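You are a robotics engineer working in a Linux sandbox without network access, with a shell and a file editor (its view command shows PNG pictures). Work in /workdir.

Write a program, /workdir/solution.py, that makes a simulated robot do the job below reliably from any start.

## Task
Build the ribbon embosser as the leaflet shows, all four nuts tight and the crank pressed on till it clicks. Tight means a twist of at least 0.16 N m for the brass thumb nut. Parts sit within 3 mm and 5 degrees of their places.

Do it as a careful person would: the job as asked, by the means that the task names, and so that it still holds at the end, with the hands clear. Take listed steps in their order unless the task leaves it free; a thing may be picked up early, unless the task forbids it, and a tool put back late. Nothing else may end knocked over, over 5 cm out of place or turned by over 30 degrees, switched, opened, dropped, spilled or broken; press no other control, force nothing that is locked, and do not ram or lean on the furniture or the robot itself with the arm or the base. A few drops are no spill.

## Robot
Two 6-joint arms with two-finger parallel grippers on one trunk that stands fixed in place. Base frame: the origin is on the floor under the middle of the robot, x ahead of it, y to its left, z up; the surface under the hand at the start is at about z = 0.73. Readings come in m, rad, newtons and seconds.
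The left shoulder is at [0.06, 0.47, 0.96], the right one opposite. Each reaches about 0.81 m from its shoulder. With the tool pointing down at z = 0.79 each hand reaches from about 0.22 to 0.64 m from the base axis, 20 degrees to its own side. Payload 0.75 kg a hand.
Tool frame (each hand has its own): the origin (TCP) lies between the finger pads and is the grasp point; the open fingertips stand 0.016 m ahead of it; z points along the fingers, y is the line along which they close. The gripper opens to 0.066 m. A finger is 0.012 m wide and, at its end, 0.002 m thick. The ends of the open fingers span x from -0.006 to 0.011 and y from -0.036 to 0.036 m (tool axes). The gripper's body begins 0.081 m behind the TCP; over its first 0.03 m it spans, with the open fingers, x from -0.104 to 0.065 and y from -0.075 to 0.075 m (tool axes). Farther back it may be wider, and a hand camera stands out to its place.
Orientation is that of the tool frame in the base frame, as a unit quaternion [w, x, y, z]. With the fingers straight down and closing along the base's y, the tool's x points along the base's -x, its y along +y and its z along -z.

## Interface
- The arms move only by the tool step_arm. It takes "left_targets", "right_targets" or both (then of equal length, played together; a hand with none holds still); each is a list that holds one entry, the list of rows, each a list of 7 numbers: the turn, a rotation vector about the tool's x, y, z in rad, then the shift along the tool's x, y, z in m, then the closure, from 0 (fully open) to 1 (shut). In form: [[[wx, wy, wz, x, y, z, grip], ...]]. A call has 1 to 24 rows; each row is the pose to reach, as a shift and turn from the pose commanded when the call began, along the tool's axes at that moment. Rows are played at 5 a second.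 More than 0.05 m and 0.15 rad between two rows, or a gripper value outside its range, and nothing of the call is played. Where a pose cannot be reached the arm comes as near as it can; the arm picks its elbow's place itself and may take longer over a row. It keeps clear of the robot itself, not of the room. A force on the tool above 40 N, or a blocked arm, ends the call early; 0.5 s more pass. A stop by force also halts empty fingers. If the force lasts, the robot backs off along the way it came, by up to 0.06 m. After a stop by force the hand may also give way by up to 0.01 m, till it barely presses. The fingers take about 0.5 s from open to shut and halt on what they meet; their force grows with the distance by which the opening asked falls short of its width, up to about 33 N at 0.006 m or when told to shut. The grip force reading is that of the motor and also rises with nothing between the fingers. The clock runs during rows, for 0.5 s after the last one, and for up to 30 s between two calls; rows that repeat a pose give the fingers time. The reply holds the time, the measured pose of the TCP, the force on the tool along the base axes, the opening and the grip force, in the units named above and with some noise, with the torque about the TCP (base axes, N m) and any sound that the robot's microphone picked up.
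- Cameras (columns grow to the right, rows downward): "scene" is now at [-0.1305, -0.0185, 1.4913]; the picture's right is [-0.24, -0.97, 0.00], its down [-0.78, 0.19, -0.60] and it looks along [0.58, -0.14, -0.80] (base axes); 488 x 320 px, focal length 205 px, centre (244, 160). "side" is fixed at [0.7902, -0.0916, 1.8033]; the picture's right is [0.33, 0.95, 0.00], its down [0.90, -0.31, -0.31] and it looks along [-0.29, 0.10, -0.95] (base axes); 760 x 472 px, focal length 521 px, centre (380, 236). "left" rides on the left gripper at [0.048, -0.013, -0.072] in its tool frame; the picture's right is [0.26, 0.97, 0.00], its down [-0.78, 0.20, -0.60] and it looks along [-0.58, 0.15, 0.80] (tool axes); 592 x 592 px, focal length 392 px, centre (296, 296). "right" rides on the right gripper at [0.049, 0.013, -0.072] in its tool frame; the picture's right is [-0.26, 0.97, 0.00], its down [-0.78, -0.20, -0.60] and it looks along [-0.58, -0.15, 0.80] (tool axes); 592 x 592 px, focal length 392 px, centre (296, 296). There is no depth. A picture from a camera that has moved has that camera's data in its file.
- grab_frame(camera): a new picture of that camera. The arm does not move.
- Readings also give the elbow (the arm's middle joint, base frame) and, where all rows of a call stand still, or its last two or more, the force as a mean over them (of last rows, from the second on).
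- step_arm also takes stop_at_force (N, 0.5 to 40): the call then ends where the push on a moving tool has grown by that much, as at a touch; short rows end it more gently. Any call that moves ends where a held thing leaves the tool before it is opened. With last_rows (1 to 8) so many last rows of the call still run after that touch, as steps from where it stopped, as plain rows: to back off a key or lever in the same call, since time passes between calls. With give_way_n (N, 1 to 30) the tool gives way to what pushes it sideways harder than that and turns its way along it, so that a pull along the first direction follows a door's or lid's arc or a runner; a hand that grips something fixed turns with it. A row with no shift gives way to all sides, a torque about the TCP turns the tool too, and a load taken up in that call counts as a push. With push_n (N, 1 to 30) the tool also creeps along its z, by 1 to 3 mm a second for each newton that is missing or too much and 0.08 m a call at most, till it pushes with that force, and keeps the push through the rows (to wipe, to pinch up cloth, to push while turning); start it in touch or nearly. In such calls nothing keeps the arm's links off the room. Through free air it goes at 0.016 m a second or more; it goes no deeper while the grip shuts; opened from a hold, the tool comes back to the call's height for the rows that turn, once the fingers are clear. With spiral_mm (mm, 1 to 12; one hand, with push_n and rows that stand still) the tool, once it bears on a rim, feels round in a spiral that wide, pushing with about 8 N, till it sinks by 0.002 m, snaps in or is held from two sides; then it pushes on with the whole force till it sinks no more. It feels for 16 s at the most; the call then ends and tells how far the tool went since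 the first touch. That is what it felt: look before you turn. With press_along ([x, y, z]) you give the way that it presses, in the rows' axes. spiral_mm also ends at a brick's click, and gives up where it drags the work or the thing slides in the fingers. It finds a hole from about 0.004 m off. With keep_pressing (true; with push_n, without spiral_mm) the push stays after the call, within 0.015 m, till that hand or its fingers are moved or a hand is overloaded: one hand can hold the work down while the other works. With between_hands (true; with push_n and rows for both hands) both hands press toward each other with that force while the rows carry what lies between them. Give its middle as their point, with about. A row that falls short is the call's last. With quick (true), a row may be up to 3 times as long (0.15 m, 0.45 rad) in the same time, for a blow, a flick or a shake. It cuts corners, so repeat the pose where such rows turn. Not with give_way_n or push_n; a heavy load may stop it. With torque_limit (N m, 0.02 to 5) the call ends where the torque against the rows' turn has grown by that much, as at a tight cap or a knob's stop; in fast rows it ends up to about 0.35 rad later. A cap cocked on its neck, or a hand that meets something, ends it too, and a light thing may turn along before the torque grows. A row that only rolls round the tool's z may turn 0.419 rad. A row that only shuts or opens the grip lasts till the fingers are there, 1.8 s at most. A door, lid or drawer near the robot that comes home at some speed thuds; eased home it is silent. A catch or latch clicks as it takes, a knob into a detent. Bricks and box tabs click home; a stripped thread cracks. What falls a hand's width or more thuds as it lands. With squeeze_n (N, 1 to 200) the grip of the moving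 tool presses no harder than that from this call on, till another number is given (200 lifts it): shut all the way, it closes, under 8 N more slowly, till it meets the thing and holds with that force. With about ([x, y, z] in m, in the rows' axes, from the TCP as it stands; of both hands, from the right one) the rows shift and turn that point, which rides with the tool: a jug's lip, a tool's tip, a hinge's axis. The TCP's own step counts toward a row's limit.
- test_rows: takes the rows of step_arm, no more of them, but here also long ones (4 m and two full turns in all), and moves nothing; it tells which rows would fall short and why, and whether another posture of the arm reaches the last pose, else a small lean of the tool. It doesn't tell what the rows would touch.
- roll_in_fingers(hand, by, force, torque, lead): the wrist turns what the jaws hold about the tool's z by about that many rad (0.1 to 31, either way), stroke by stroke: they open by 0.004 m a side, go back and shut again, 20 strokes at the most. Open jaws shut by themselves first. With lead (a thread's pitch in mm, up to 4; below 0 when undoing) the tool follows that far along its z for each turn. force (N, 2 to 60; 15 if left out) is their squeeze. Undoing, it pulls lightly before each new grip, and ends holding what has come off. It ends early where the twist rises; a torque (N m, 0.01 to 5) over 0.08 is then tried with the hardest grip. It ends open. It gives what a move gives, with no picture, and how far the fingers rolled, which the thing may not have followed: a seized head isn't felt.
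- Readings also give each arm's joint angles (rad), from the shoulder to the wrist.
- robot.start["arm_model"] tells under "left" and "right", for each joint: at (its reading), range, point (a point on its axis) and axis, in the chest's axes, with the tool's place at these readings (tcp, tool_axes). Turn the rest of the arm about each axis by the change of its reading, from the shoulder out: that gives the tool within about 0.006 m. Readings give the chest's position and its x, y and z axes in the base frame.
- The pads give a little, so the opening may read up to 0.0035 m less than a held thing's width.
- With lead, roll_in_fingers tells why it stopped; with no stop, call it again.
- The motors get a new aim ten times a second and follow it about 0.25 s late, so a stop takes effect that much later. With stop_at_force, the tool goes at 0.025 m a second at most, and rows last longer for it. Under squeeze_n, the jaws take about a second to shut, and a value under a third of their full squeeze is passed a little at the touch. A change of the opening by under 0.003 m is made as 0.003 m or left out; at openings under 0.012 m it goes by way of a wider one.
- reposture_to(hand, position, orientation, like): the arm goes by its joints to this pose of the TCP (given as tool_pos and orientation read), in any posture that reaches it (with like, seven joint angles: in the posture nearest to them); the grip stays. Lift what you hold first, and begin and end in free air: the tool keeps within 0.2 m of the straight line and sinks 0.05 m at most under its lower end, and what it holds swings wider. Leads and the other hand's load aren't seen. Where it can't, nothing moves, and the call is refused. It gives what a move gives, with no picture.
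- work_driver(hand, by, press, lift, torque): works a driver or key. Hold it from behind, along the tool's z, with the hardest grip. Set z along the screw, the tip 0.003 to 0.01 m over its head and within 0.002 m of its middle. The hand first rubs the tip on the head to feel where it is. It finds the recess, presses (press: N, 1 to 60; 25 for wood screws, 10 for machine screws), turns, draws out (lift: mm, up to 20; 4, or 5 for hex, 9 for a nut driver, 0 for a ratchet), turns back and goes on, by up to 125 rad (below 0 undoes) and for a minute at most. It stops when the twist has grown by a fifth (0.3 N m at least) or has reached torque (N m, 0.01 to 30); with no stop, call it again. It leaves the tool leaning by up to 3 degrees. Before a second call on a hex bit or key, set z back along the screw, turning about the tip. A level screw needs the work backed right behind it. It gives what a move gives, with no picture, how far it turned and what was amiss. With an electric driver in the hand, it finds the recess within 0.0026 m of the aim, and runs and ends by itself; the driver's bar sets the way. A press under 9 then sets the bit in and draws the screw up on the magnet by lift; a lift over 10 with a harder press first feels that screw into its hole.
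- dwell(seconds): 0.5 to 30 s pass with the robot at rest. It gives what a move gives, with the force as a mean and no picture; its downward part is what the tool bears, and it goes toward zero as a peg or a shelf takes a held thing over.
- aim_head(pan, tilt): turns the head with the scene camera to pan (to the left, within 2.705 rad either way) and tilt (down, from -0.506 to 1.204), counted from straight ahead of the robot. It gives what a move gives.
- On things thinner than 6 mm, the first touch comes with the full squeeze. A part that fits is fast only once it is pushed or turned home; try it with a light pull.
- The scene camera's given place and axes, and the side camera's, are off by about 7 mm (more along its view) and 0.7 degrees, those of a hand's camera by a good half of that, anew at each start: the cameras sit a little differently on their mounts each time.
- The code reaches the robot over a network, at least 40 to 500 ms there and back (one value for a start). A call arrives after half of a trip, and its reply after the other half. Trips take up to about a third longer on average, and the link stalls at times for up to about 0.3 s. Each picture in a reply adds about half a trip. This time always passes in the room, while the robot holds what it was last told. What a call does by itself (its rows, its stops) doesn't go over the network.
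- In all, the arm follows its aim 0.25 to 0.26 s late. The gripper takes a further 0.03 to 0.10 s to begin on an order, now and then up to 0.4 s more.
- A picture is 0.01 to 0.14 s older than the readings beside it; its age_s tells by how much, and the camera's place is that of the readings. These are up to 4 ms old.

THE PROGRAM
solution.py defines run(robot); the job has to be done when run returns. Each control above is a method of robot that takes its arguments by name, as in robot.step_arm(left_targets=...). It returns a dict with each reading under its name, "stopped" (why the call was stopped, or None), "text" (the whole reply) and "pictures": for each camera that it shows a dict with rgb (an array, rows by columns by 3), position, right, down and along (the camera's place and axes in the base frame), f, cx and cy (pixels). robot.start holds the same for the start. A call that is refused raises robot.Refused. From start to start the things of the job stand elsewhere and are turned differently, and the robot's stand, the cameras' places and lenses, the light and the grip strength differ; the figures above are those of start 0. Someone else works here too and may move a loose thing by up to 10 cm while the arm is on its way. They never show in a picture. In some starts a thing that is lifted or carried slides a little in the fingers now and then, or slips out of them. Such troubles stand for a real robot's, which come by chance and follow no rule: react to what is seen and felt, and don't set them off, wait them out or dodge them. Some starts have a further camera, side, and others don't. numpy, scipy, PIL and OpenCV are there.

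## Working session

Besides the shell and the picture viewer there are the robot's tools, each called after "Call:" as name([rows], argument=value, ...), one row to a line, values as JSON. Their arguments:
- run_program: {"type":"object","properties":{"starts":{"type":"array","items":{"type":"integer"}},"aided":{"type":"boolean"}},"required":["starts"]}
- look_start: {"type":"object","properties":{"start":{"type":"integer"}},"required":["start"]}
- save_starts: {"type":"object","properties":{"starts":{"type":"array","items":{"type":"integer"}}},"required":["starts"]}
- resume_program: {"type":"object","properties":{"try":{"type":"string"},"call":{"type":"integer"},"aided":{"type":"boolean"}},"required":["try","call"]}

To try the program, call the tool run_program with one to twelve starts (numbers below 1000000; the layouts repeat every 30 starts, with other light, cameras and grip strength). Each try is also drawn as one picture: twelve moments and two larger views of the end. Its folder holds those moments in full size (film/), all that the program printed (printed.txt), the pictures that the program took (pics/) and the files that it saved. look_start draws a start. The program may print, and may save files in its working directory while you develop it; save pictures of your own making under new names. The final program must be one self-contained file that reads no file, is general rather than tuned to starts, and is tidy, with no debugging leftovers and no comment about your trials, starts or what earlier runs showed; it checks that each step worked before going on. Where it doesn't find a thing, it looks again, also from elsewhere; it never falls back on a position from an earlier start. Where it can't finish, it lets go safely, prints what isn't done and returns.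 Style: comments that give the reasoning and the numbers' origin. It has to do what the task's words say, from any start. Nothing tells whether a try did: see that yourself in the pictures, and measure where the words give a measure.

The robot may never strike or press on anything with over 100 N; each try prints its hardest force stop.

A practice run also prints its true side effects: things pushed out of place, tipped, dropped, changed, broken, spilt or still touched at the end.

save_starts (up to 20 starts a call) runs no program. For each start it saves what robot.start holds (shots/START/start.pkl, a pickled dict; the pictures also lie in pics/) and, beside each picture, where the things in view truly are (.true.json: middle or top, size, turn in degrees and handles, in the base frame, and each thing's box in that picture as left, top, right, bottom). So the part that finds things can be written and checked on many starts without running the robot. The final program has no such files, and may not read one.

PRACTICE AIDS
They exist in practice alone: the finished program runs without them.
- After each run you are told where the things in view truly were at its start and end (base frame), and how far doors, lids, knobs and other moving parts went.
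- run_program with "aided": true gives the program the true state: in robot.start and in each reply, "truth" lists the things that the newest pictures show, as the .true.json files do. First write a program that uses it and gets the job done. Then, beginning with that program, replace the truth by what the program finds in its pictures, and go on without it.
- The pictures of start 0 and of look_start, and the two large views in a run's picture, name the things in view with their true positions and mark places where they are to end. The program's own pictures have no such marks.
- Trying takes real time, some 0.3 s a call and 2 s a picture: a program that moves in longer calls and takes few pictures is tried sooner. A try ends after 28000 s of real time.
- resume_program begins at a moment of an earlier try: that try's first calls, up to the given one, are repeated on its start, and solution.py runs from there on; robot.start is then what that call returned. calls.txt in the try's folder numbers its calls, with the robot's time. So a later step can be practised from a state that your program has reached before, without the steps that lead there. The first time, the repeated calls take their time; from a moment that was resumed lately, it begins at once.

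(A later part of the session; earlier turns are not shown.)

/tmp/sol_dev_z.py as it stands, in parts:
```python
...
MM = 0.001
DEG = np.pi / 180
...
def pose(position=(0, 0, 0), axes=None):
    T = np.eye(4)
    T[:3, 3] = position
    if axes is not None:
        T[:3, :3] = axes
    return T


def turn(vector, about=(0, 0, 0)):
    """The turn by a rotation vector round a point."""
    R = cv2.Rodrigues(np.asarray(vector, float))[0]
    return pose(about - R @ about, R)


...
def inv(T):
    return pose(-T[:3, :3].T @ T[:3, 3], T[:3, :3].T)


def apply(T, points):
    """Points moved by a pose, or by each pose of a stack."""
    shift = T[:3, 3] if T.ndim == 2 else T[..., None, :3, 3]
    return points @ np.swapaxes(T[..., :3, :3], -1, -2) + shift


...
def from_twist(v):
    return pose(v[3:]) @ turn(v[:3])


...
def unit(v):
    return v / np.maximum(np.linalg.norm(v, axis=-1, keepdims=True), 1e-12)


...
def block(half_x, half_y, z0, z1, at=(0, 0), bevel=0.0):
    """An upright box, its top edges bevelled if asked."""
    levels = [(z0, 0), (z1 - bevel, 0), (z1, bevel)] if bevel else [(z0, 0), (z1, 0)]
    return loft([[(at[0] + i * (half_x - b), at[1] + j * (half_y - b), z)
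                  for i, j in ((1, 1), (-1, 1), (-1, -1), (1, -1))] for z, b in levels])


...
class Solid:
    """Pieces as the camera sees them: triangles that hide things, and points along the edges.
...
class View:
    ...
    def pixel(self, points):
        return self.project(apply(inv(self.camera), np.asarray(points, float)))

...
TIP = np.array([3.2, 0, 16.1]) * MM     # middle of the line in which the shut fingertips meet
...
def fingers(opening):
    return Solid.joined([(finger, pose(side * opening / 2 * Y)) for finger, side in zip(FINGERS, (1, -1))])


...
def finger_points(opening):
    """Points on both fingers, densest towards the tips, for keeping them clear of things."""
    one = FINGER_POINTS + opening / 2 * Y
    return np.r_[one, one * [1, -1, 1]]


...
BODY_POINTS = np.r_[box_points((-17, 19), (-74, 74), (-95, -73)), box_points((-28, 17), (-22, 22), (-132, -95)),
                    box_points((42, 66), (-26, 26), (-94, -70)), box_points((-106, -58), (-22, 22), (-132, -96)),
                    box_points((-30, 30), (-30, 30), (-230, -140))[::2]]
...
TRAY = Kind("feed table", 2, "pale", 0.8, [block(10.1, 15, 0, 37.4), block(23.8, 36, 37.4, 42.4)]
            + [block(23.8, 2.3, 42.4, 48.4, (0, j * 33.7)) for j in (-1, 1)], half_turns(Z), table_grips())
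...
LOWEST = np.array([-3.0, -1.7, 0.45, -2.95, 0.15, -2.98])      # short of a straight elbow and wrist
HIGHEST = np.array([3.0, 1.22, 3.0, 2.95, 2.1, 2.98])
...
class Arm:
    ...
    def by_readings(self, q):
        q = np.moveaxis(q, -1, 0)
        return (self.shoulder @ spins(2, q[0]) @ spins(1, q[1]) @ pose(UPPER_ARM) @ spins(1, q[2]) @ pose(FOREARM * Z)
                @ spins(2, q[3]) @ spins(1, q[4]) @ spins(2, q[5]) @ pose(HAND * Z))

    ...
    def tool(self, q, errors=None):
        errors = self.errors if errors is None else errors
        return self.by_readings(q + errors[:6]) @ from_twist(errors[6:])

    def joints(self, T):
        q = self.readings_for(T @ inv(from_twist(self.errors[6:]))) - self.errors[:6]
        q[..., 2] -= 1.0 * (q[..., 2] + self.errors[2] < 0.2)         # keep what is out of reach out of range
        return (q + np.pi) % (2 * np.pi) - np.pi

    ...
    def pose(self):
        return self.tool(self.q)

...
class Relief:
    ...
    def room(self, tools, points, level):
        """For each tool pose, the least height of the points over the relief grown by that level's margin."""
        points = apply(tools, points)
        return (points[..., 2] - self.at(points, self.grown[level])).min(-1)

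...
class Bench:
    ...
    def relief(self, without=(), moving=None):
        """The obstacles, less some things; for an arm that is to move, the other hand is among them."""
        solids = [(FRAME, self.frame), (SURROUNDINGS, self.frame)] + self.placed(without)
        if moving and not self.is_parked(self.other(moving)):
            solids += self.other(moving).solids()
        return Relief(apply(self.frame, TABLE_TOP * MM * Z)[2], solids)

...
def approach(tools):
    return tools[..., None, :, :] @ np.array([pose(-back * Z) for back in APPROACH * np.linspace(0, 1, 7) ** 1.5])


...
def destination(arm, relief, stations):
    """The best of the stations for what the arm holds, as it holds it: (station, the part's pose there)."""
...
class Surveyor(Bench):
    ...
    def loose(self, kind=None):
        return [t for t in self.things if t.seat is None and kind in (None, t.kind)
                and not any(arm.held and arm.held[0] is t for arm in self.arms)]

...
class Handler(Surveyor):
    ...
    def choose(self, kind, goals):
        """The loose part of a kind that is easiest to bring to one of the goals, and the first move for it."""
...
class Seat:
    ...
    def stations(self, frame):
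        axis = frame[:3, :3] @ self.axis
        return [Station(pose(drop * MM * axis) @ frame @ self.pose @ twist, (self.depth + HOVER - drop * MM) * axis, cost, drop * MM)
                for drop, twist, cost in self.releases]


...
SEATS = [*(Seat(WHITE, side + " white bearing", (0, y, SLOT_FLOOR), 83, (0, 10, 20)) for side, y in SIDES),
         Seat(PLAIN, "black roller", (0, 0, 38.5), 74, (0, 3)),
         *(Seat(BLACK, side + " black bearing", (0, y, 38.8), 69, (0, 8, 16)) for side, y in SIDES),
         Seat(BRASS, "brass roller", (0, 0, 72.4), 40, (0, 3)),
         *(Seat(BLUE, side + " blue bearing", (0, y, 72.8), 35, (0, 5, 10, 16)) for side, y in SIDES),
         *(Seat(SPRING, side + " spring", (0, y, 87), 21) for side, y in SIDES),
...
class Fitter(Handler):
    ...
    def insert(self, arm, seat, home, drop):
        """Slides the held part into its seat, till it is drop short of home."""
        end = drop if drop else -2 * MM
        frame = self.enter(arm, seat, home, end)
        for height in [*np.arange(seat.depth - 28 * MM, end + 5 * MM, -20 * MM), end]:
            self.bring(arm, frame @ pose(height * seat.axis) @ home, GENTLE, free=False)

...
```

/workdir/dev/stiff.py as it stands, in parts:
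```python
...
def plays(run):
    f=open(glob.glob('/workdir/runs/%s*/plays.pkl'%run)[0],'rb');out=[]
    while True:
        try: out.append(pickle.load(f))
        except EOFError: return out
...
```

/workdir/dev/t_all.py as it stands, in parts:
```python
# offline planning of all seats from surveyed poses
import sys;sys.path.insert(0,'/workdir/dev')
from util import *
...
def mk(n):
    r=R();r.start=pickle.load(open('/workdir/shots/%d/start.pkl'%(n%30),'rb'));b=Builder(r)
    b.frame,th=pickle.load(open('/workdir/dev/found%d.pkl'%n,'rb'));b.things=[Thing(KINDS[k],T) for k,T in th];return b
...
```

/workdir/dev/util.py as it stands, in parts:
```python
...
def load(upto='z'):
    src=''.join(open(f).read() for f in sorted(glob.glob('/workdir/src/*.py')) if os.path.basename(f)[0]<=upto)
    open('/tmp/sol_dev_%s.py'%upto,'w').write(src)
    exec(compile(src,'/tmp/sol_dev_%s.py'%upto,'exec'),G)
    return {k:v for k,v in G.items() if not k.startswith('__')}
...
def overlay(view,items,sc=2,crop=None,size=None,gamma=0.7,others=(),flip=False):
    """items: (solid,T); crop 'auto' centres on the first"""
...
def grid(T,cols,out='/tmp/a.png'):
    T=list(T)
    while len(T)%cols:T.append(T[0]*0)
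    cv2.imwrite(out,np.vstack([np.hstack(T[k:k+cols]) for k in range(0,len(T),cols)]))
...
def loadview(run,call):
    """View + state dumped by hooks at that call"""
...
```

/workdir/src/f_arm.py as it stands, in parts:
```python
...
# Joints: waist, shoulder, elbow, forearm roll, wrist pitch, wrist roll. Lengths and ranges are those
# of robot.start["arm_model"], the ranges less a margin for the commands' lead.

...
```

View /tmp/a.png

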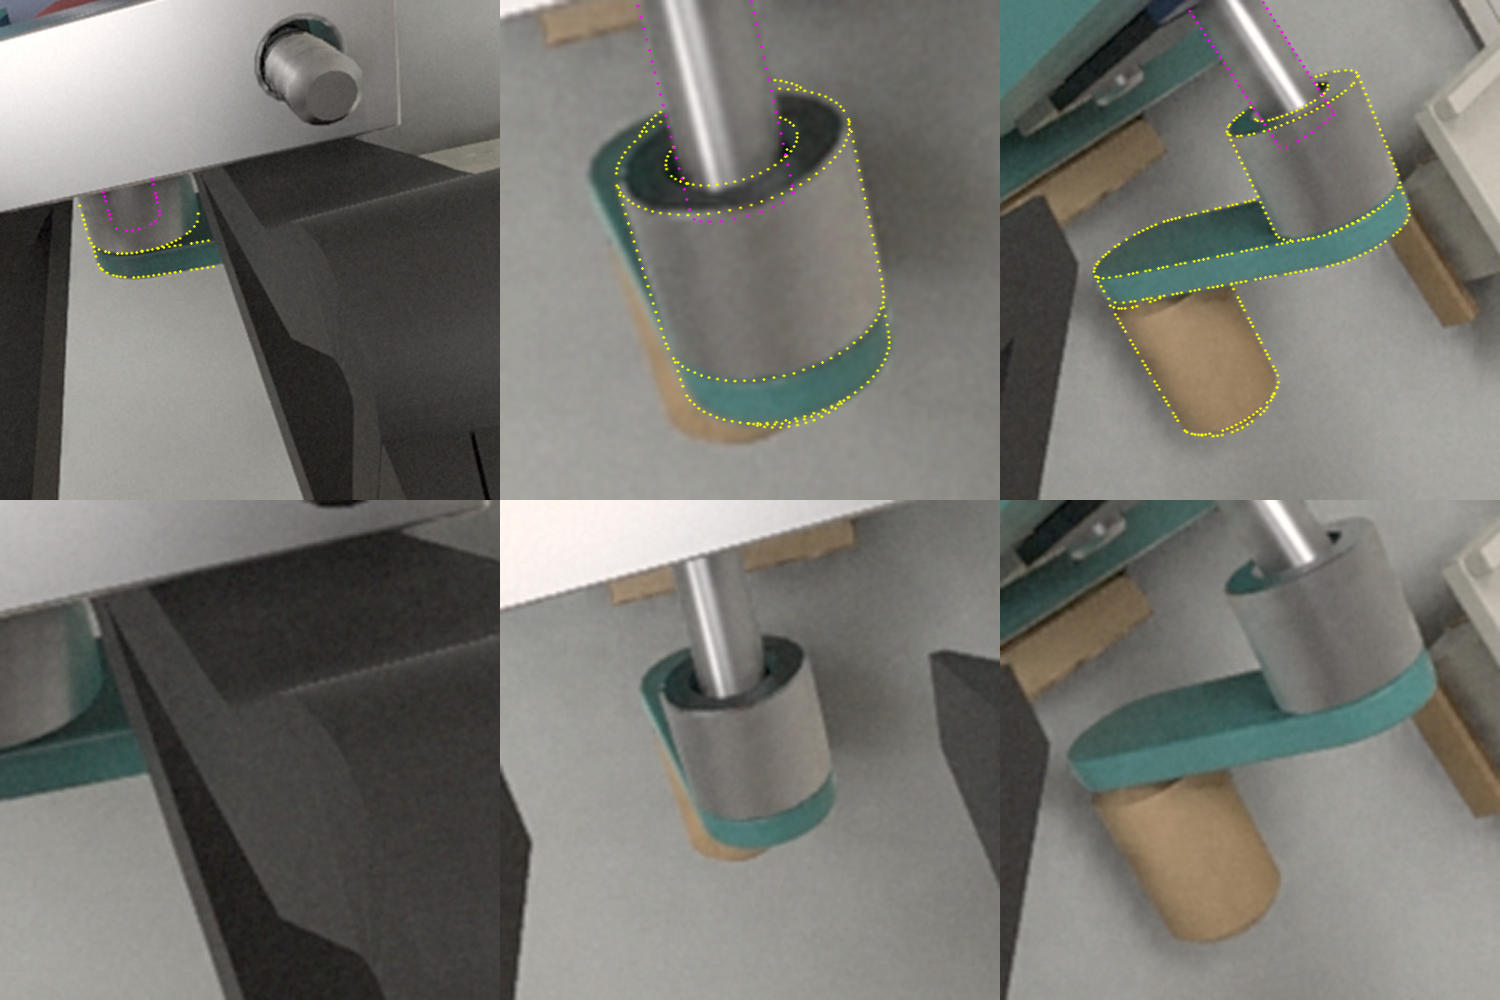

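View /tmp/b.png

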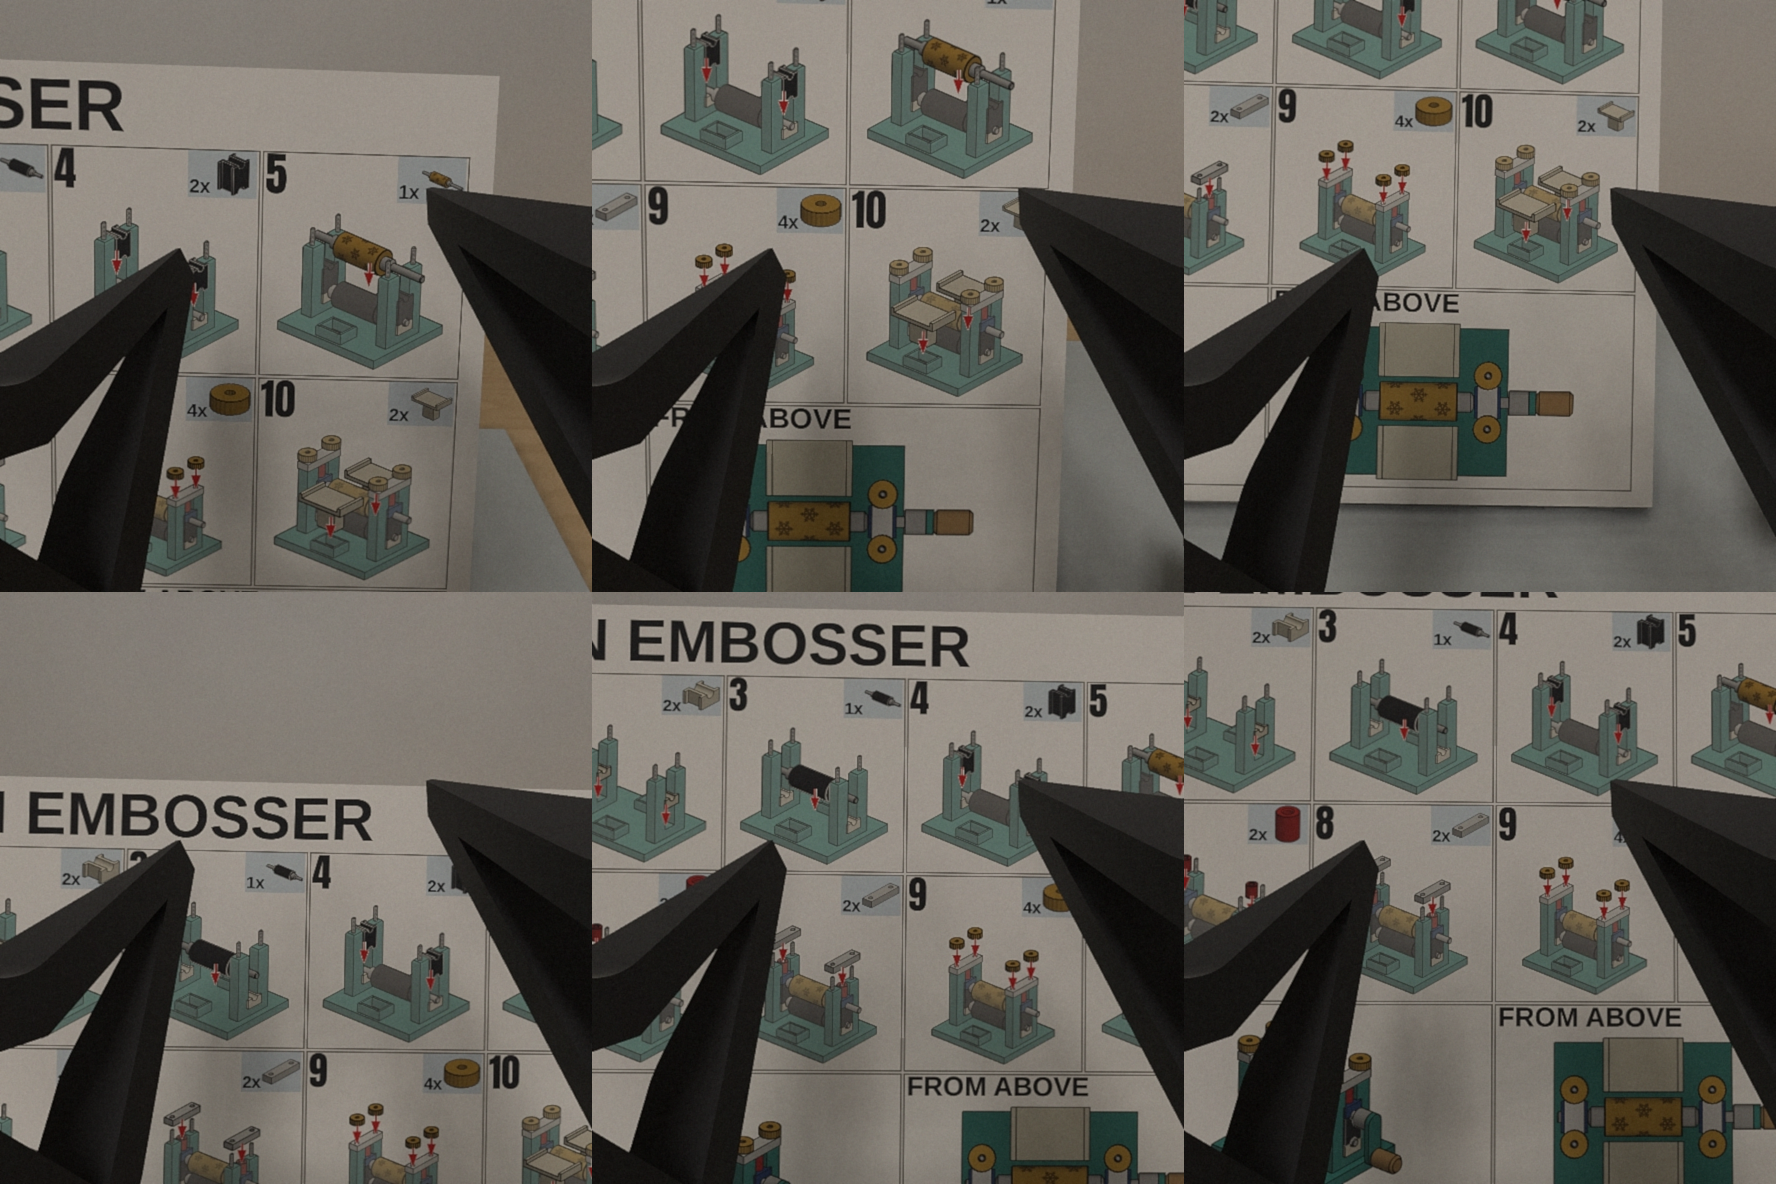

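```bash
cd /workdir; export OMP_NUM_THREADS=1
cat > /tmp/c.py <<'EOF'
import sys;sys.path.insert(0,'/workdir/dev')
from t_all import *
b=mk(103);a=b.arms[0]
f=open('/workdir/runs/026_start24/plays.pkl','rb');L=[]
while 1:
    try:L.append(pickle.load(f))
    except EOFError:break
print([(int((p['command']-p['q'])[5]*1e3),round(float(-a.by_readings(p['q'])[:3,2]@p['wrench'][3:]),2)) for p in L if 376<p['call']<621 and p['width']<0.026 and p['ok']])
for c in (350,351,689,695,700):
    t=pickle.load(open('/workdir/runs/026_start24/view%04d.pkl'%c,'rb'))['truth'];print(c,[(x['name'][:9],x['centre']) for x in t or [] if 'roller' in x['name']])
rng=np.random.default_rng(0)
for n in (0,103):
    b=mk(n)
    for seat in SEATS[:16]:
        t=(b.loose(seat.kind) or [None])[0]
        if t: t.seat=seat.pose
    seat=SEATS[16]
    for name,rel in (('now',seat.releases),('more',[(d,turn(x*DEG*X)@turn(y*DEG*Y),abs(x)/25+(d>7)*.5+(y<5)*.2) for x in (-6,6,-9,9,-12,12,-14,14,-16,16) for y in (3,6) for d in (6.5,8)])):
        seat.releases=rel;goals=seat.stations(b.frame);t0=time.time()
        t,a,g,sy,st=b.choose(seat.kind,goals);res=[];t1=time.time()-t0
        for k in range(20):
            G_=t.kind.grips[g,sy]@pose(TIP)@from_twist(rng.normal(size=6)*np.r_[np.array([1.5,1.5,.7])*DEG,1e-3,.4e-3,1e-3])@pose(-TIP)
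            a.held=t,inv(G_);a.width=t.kind.widths[g]-.0005
            if k==0: rel_=b.relief()
            s,T=destination(a,rel_,goals);res.append(-1 if s is None else goals.index(s));a.held=None
        print(n,name,'%.0fs'%t1,g,goals.index(st) if st in goals else 'stop',res)
EOF
python3 /tmp/c.py
```

```text
[(0, 0.03), (2, 0.05), (0, -0.05), (2, -0.01), (-2, -0.02), (6, 0.03), (5, -0.0), (3, 0.01), (-2, -0.01), (-2, -0.03), (1, 0.04), (2, -0.05), (2, 0.03), (0, 0.01), (2, 0.01), (0, 0.0), (0, 0.02), (10, 0.09), (11, 0.09), (19, 0.19), (21, 0.2), (22, 0.23), (25, 0.21), (34, 0.2), (35, 0.21), (32, 0.26), (34, 0.22), (33, 0.28), (33, 0.31), (35, 0.3), (31, 0.28), (1, 0.05), (10, 0.07), (3, 0.08), (13, 0.06), (17, 0.11), (7, 0.06), (8, 0.13), (11, 0.08), (11, 0.09), (13, 0.05), (15, 0.16), (9, 0.12), (7, 0.08)]
350 [('black pla', [0.457, -0.05, 0.778]), ('brass pat', [0.457, -0.062, 0.812])]
351 [('black pla', [0.457, -0.05, 0.778]), ('brass pat', [0.457, -0.062, 0.812])]
689 [('black pla', [0.458, -0.05, 0.778]), ('brass pat', [0.458, -0.062, 0.812])]
695 [('black pla', [0.458, -0.049, 0.778]), ('brass pat', [0.458, -0.059, 0.815])]
700 [('black pla', [0.458, -0.049, 0.778]), ('brass pat', [0.458, -0.06, 0.812])]
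0 now 13s 544 5 [5, -1, -1, 5, -1, -1, -1, -1, -1, -1, -1, -1, -1, -1, -1, -1, -1, -1, -1, -1]
0 more 69s 544 38 [38, -1, -1, 36, -1, 38, 39, 30, 30, -1, -1, 36, -1, -1, -1, -1, -1, 39, -1, -1]
103 now 44s 546 22 [38, 12, 30, 20, 38, 30, 38, 22, 30, 22, 22, 30, 30, 30, 22, 38, 38, 30, 22, 38]
103 more 48s 546 22 [14, 30, 22, 22, 22, 30, -1, 22, 38, 22, 14, 38, 22, 38, 38, 38, 14, 30, 30, 22]
```

```bash
cd /workdir; export OMP_NUM_THREADS=1; cat > /tmp/c.py <<'EOF'
import sys;sys.path.insert(0,'/workdir/dev')
from t_all import *
b=mk(0)
for seat in SEATS[:16]:
    t=(b.loose(seat.kind) or [None])[0]
    if t: t.seat=seat.pose
seat=SEATS[16];rel=b.relief(b.loose(TRAY));print(b.frame)
print('range',b.robot.start['arm_model']['right']['range'])
rows=[]
for x in (-16,-11,-6,0,6,11,16):
  for y in (-6,6):
   for yaw in (0,):
    seat.releases=[(6.5,turn(x*DEG*X)@turn(y*DEG*Y),0)];st=seat.stations(b.frame)[0]
    for a in b.arms:
        tools=(st.pose@TRAY.grips).reshape(-1,4,4);q=a.joints(tools);firm=np.repeat(TRAY.firm,2);w=np.repeat(TRAY.widths,2)
        ok=np.flatnonzero((np.minimum(q-LOWEST,HIGHEST-q).min(1)>-0.03)&firm)
        for k in ok:
            P=finger_points(w[k]+7*MM);r=rel.room(approach(tools[k]),P,0).min();rb=rel.room(approach(tools[k]),BODY_POINTS,1).min()
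            if r>0 and rb>0:
                F=inv(b.frame)@tools[k];print(x,y,a.side,k//2,'tip',apply(F,TIP)*1e3,'az %.0f p %.0f'%(np.arctan2(F[1,2],F[0,2])/DEG,np.arcsin(-F[2,2])/DEG),'camx %.1f'%F[0,0],q[k],'%.1f'%(r*1e3), rel.room(approach(tools[k]),P,1).min()>0)
EOF
python3 /tmp/c.py | head -70
```

```text
[[ 1.    0.01 -0.    0.56]
 [-0.01  1.    0.   -0.  ]
 [ 0.   -0.    1.    0.74]
 [ 0.    0.    0.    1.  ]]
range [[-3.05433, 3.05433], [-1.81514, 1.22173], [0.0, 0.0], [0.03491, 3.10669], [-3.05433, 3.05433], [-1.8326, 2.19911], [-3.05433, 3.05433]]
-16 6 left 307 tip [72.17 39.59 44.97] az -73 p 24 camx -1.0 [-0.44  1.24  0.76 -1.39  0.77  0.23] 22.6 False
-16 6 left 309 tip [72.19 39.8  45.07] az -70 p 24 camx -0.9 [-0.45  1.2   0.85 -1.47  0.7   0.32] 22.6 False
-16 6 left 331 tip [61.22 39.68 45.98] az -77 p 25 camx -1.0 [-0.43  1.23  0.77 -1.38  0.82  0.23] 23.7 False
-16 6 left 449 tip [72.26 41.25 45.3 ] az -73 p 32 camx -1.0 [-0.45  1.22  0.71 -1.14  0.76  0.04] 24.1 False
-11 6 left 165 tip [72.12 35.41 48.13] az -73 p 24 camx -1.0 [-0.44  1.24  0.76 -1.42  0.76  0.24] 25.6 False
-11 6 left 307 tip [72.17 37.01 48.32] az -73 p 29 camx -1.0 [-0.45  1.22  0.73 -1.23  0.74  0.1 ] 26.5 False
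16 -6 right 408 tip [ 63.85 -39.94  48.99] az 78 p 23 camx -1.0 [ 0.42  1.24  0.76  1.4   0.86 -0.4 ] 25.3 False
16 6 right 378 tip [ 61.22 -39.68  45.98] az 77 p 25 camx -1.0 [ 0.43  1.21  0.82  1.4   0.81 -0.26] 23.8 False
16 6 right 405 tip [ 72.16 -39.36  44.87] az 77 p 25 camx 1.0 [0.43 1.24 0.77 1.37 0.82 2.92] 22.7 False
16 6 right 544 tip [ 72.26 -41.25  45.3 ] az 73 p 32 camx -1.0 [ 0.45  1.19  0.76  1.16  0.74 -0.07] 24.2 False
16 6 right 546 tip [ 72.24 -41.05  45.18] az 76 p 32 camx -1.0 [0.44 1.25 0.65 1.1  0.83 0.  ] 24.2 False
```

```bash
cd /workdir; export OMP_NUM_THREADS=1; cat > /tmp/c.py <<'EOF'
import sys;sys.path.insert(0,'/workdir/dev')
from t_all import *
b=mk(103);T=[]
for c in (655,657):
    v=loadview('026',c);a=b.arms[1];st=v.d['state']['arms'][1];a.errors=st['errors'];P=a.tool(st['q'])
    box=Solid([block(12,26,-94,-70,(54,0))]);rail=Solid([block(18,74,-95,-73,(1,0))])
    u=v.pixel(apply(P,np.array([52,14,-80])*MM)).astype(int)
    T.append(overlay(v,[(box,P),(rail,P),(fingers(st['width']),P)],crop=(u[0]-110,u[1]-110,u[0]+70,u[1]+70),size=700,gamma=0.5))
    print(np.linalg.norm(apply(P,np.array([52,14,-80])*MM)-v.camera[:3,3]),inv(P)[:3,:3]@unit(apply(P,np.array([52,14,-80])*MM)-v.camera[:3,3]))
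grid(T,2)
EOF
python3 /tmp/c.py
```

```text
0.3052575753116587 [ 0.1   0.66 -0.74]
0.2946661630151604 [ 0.13  0.68 -0.72]
```

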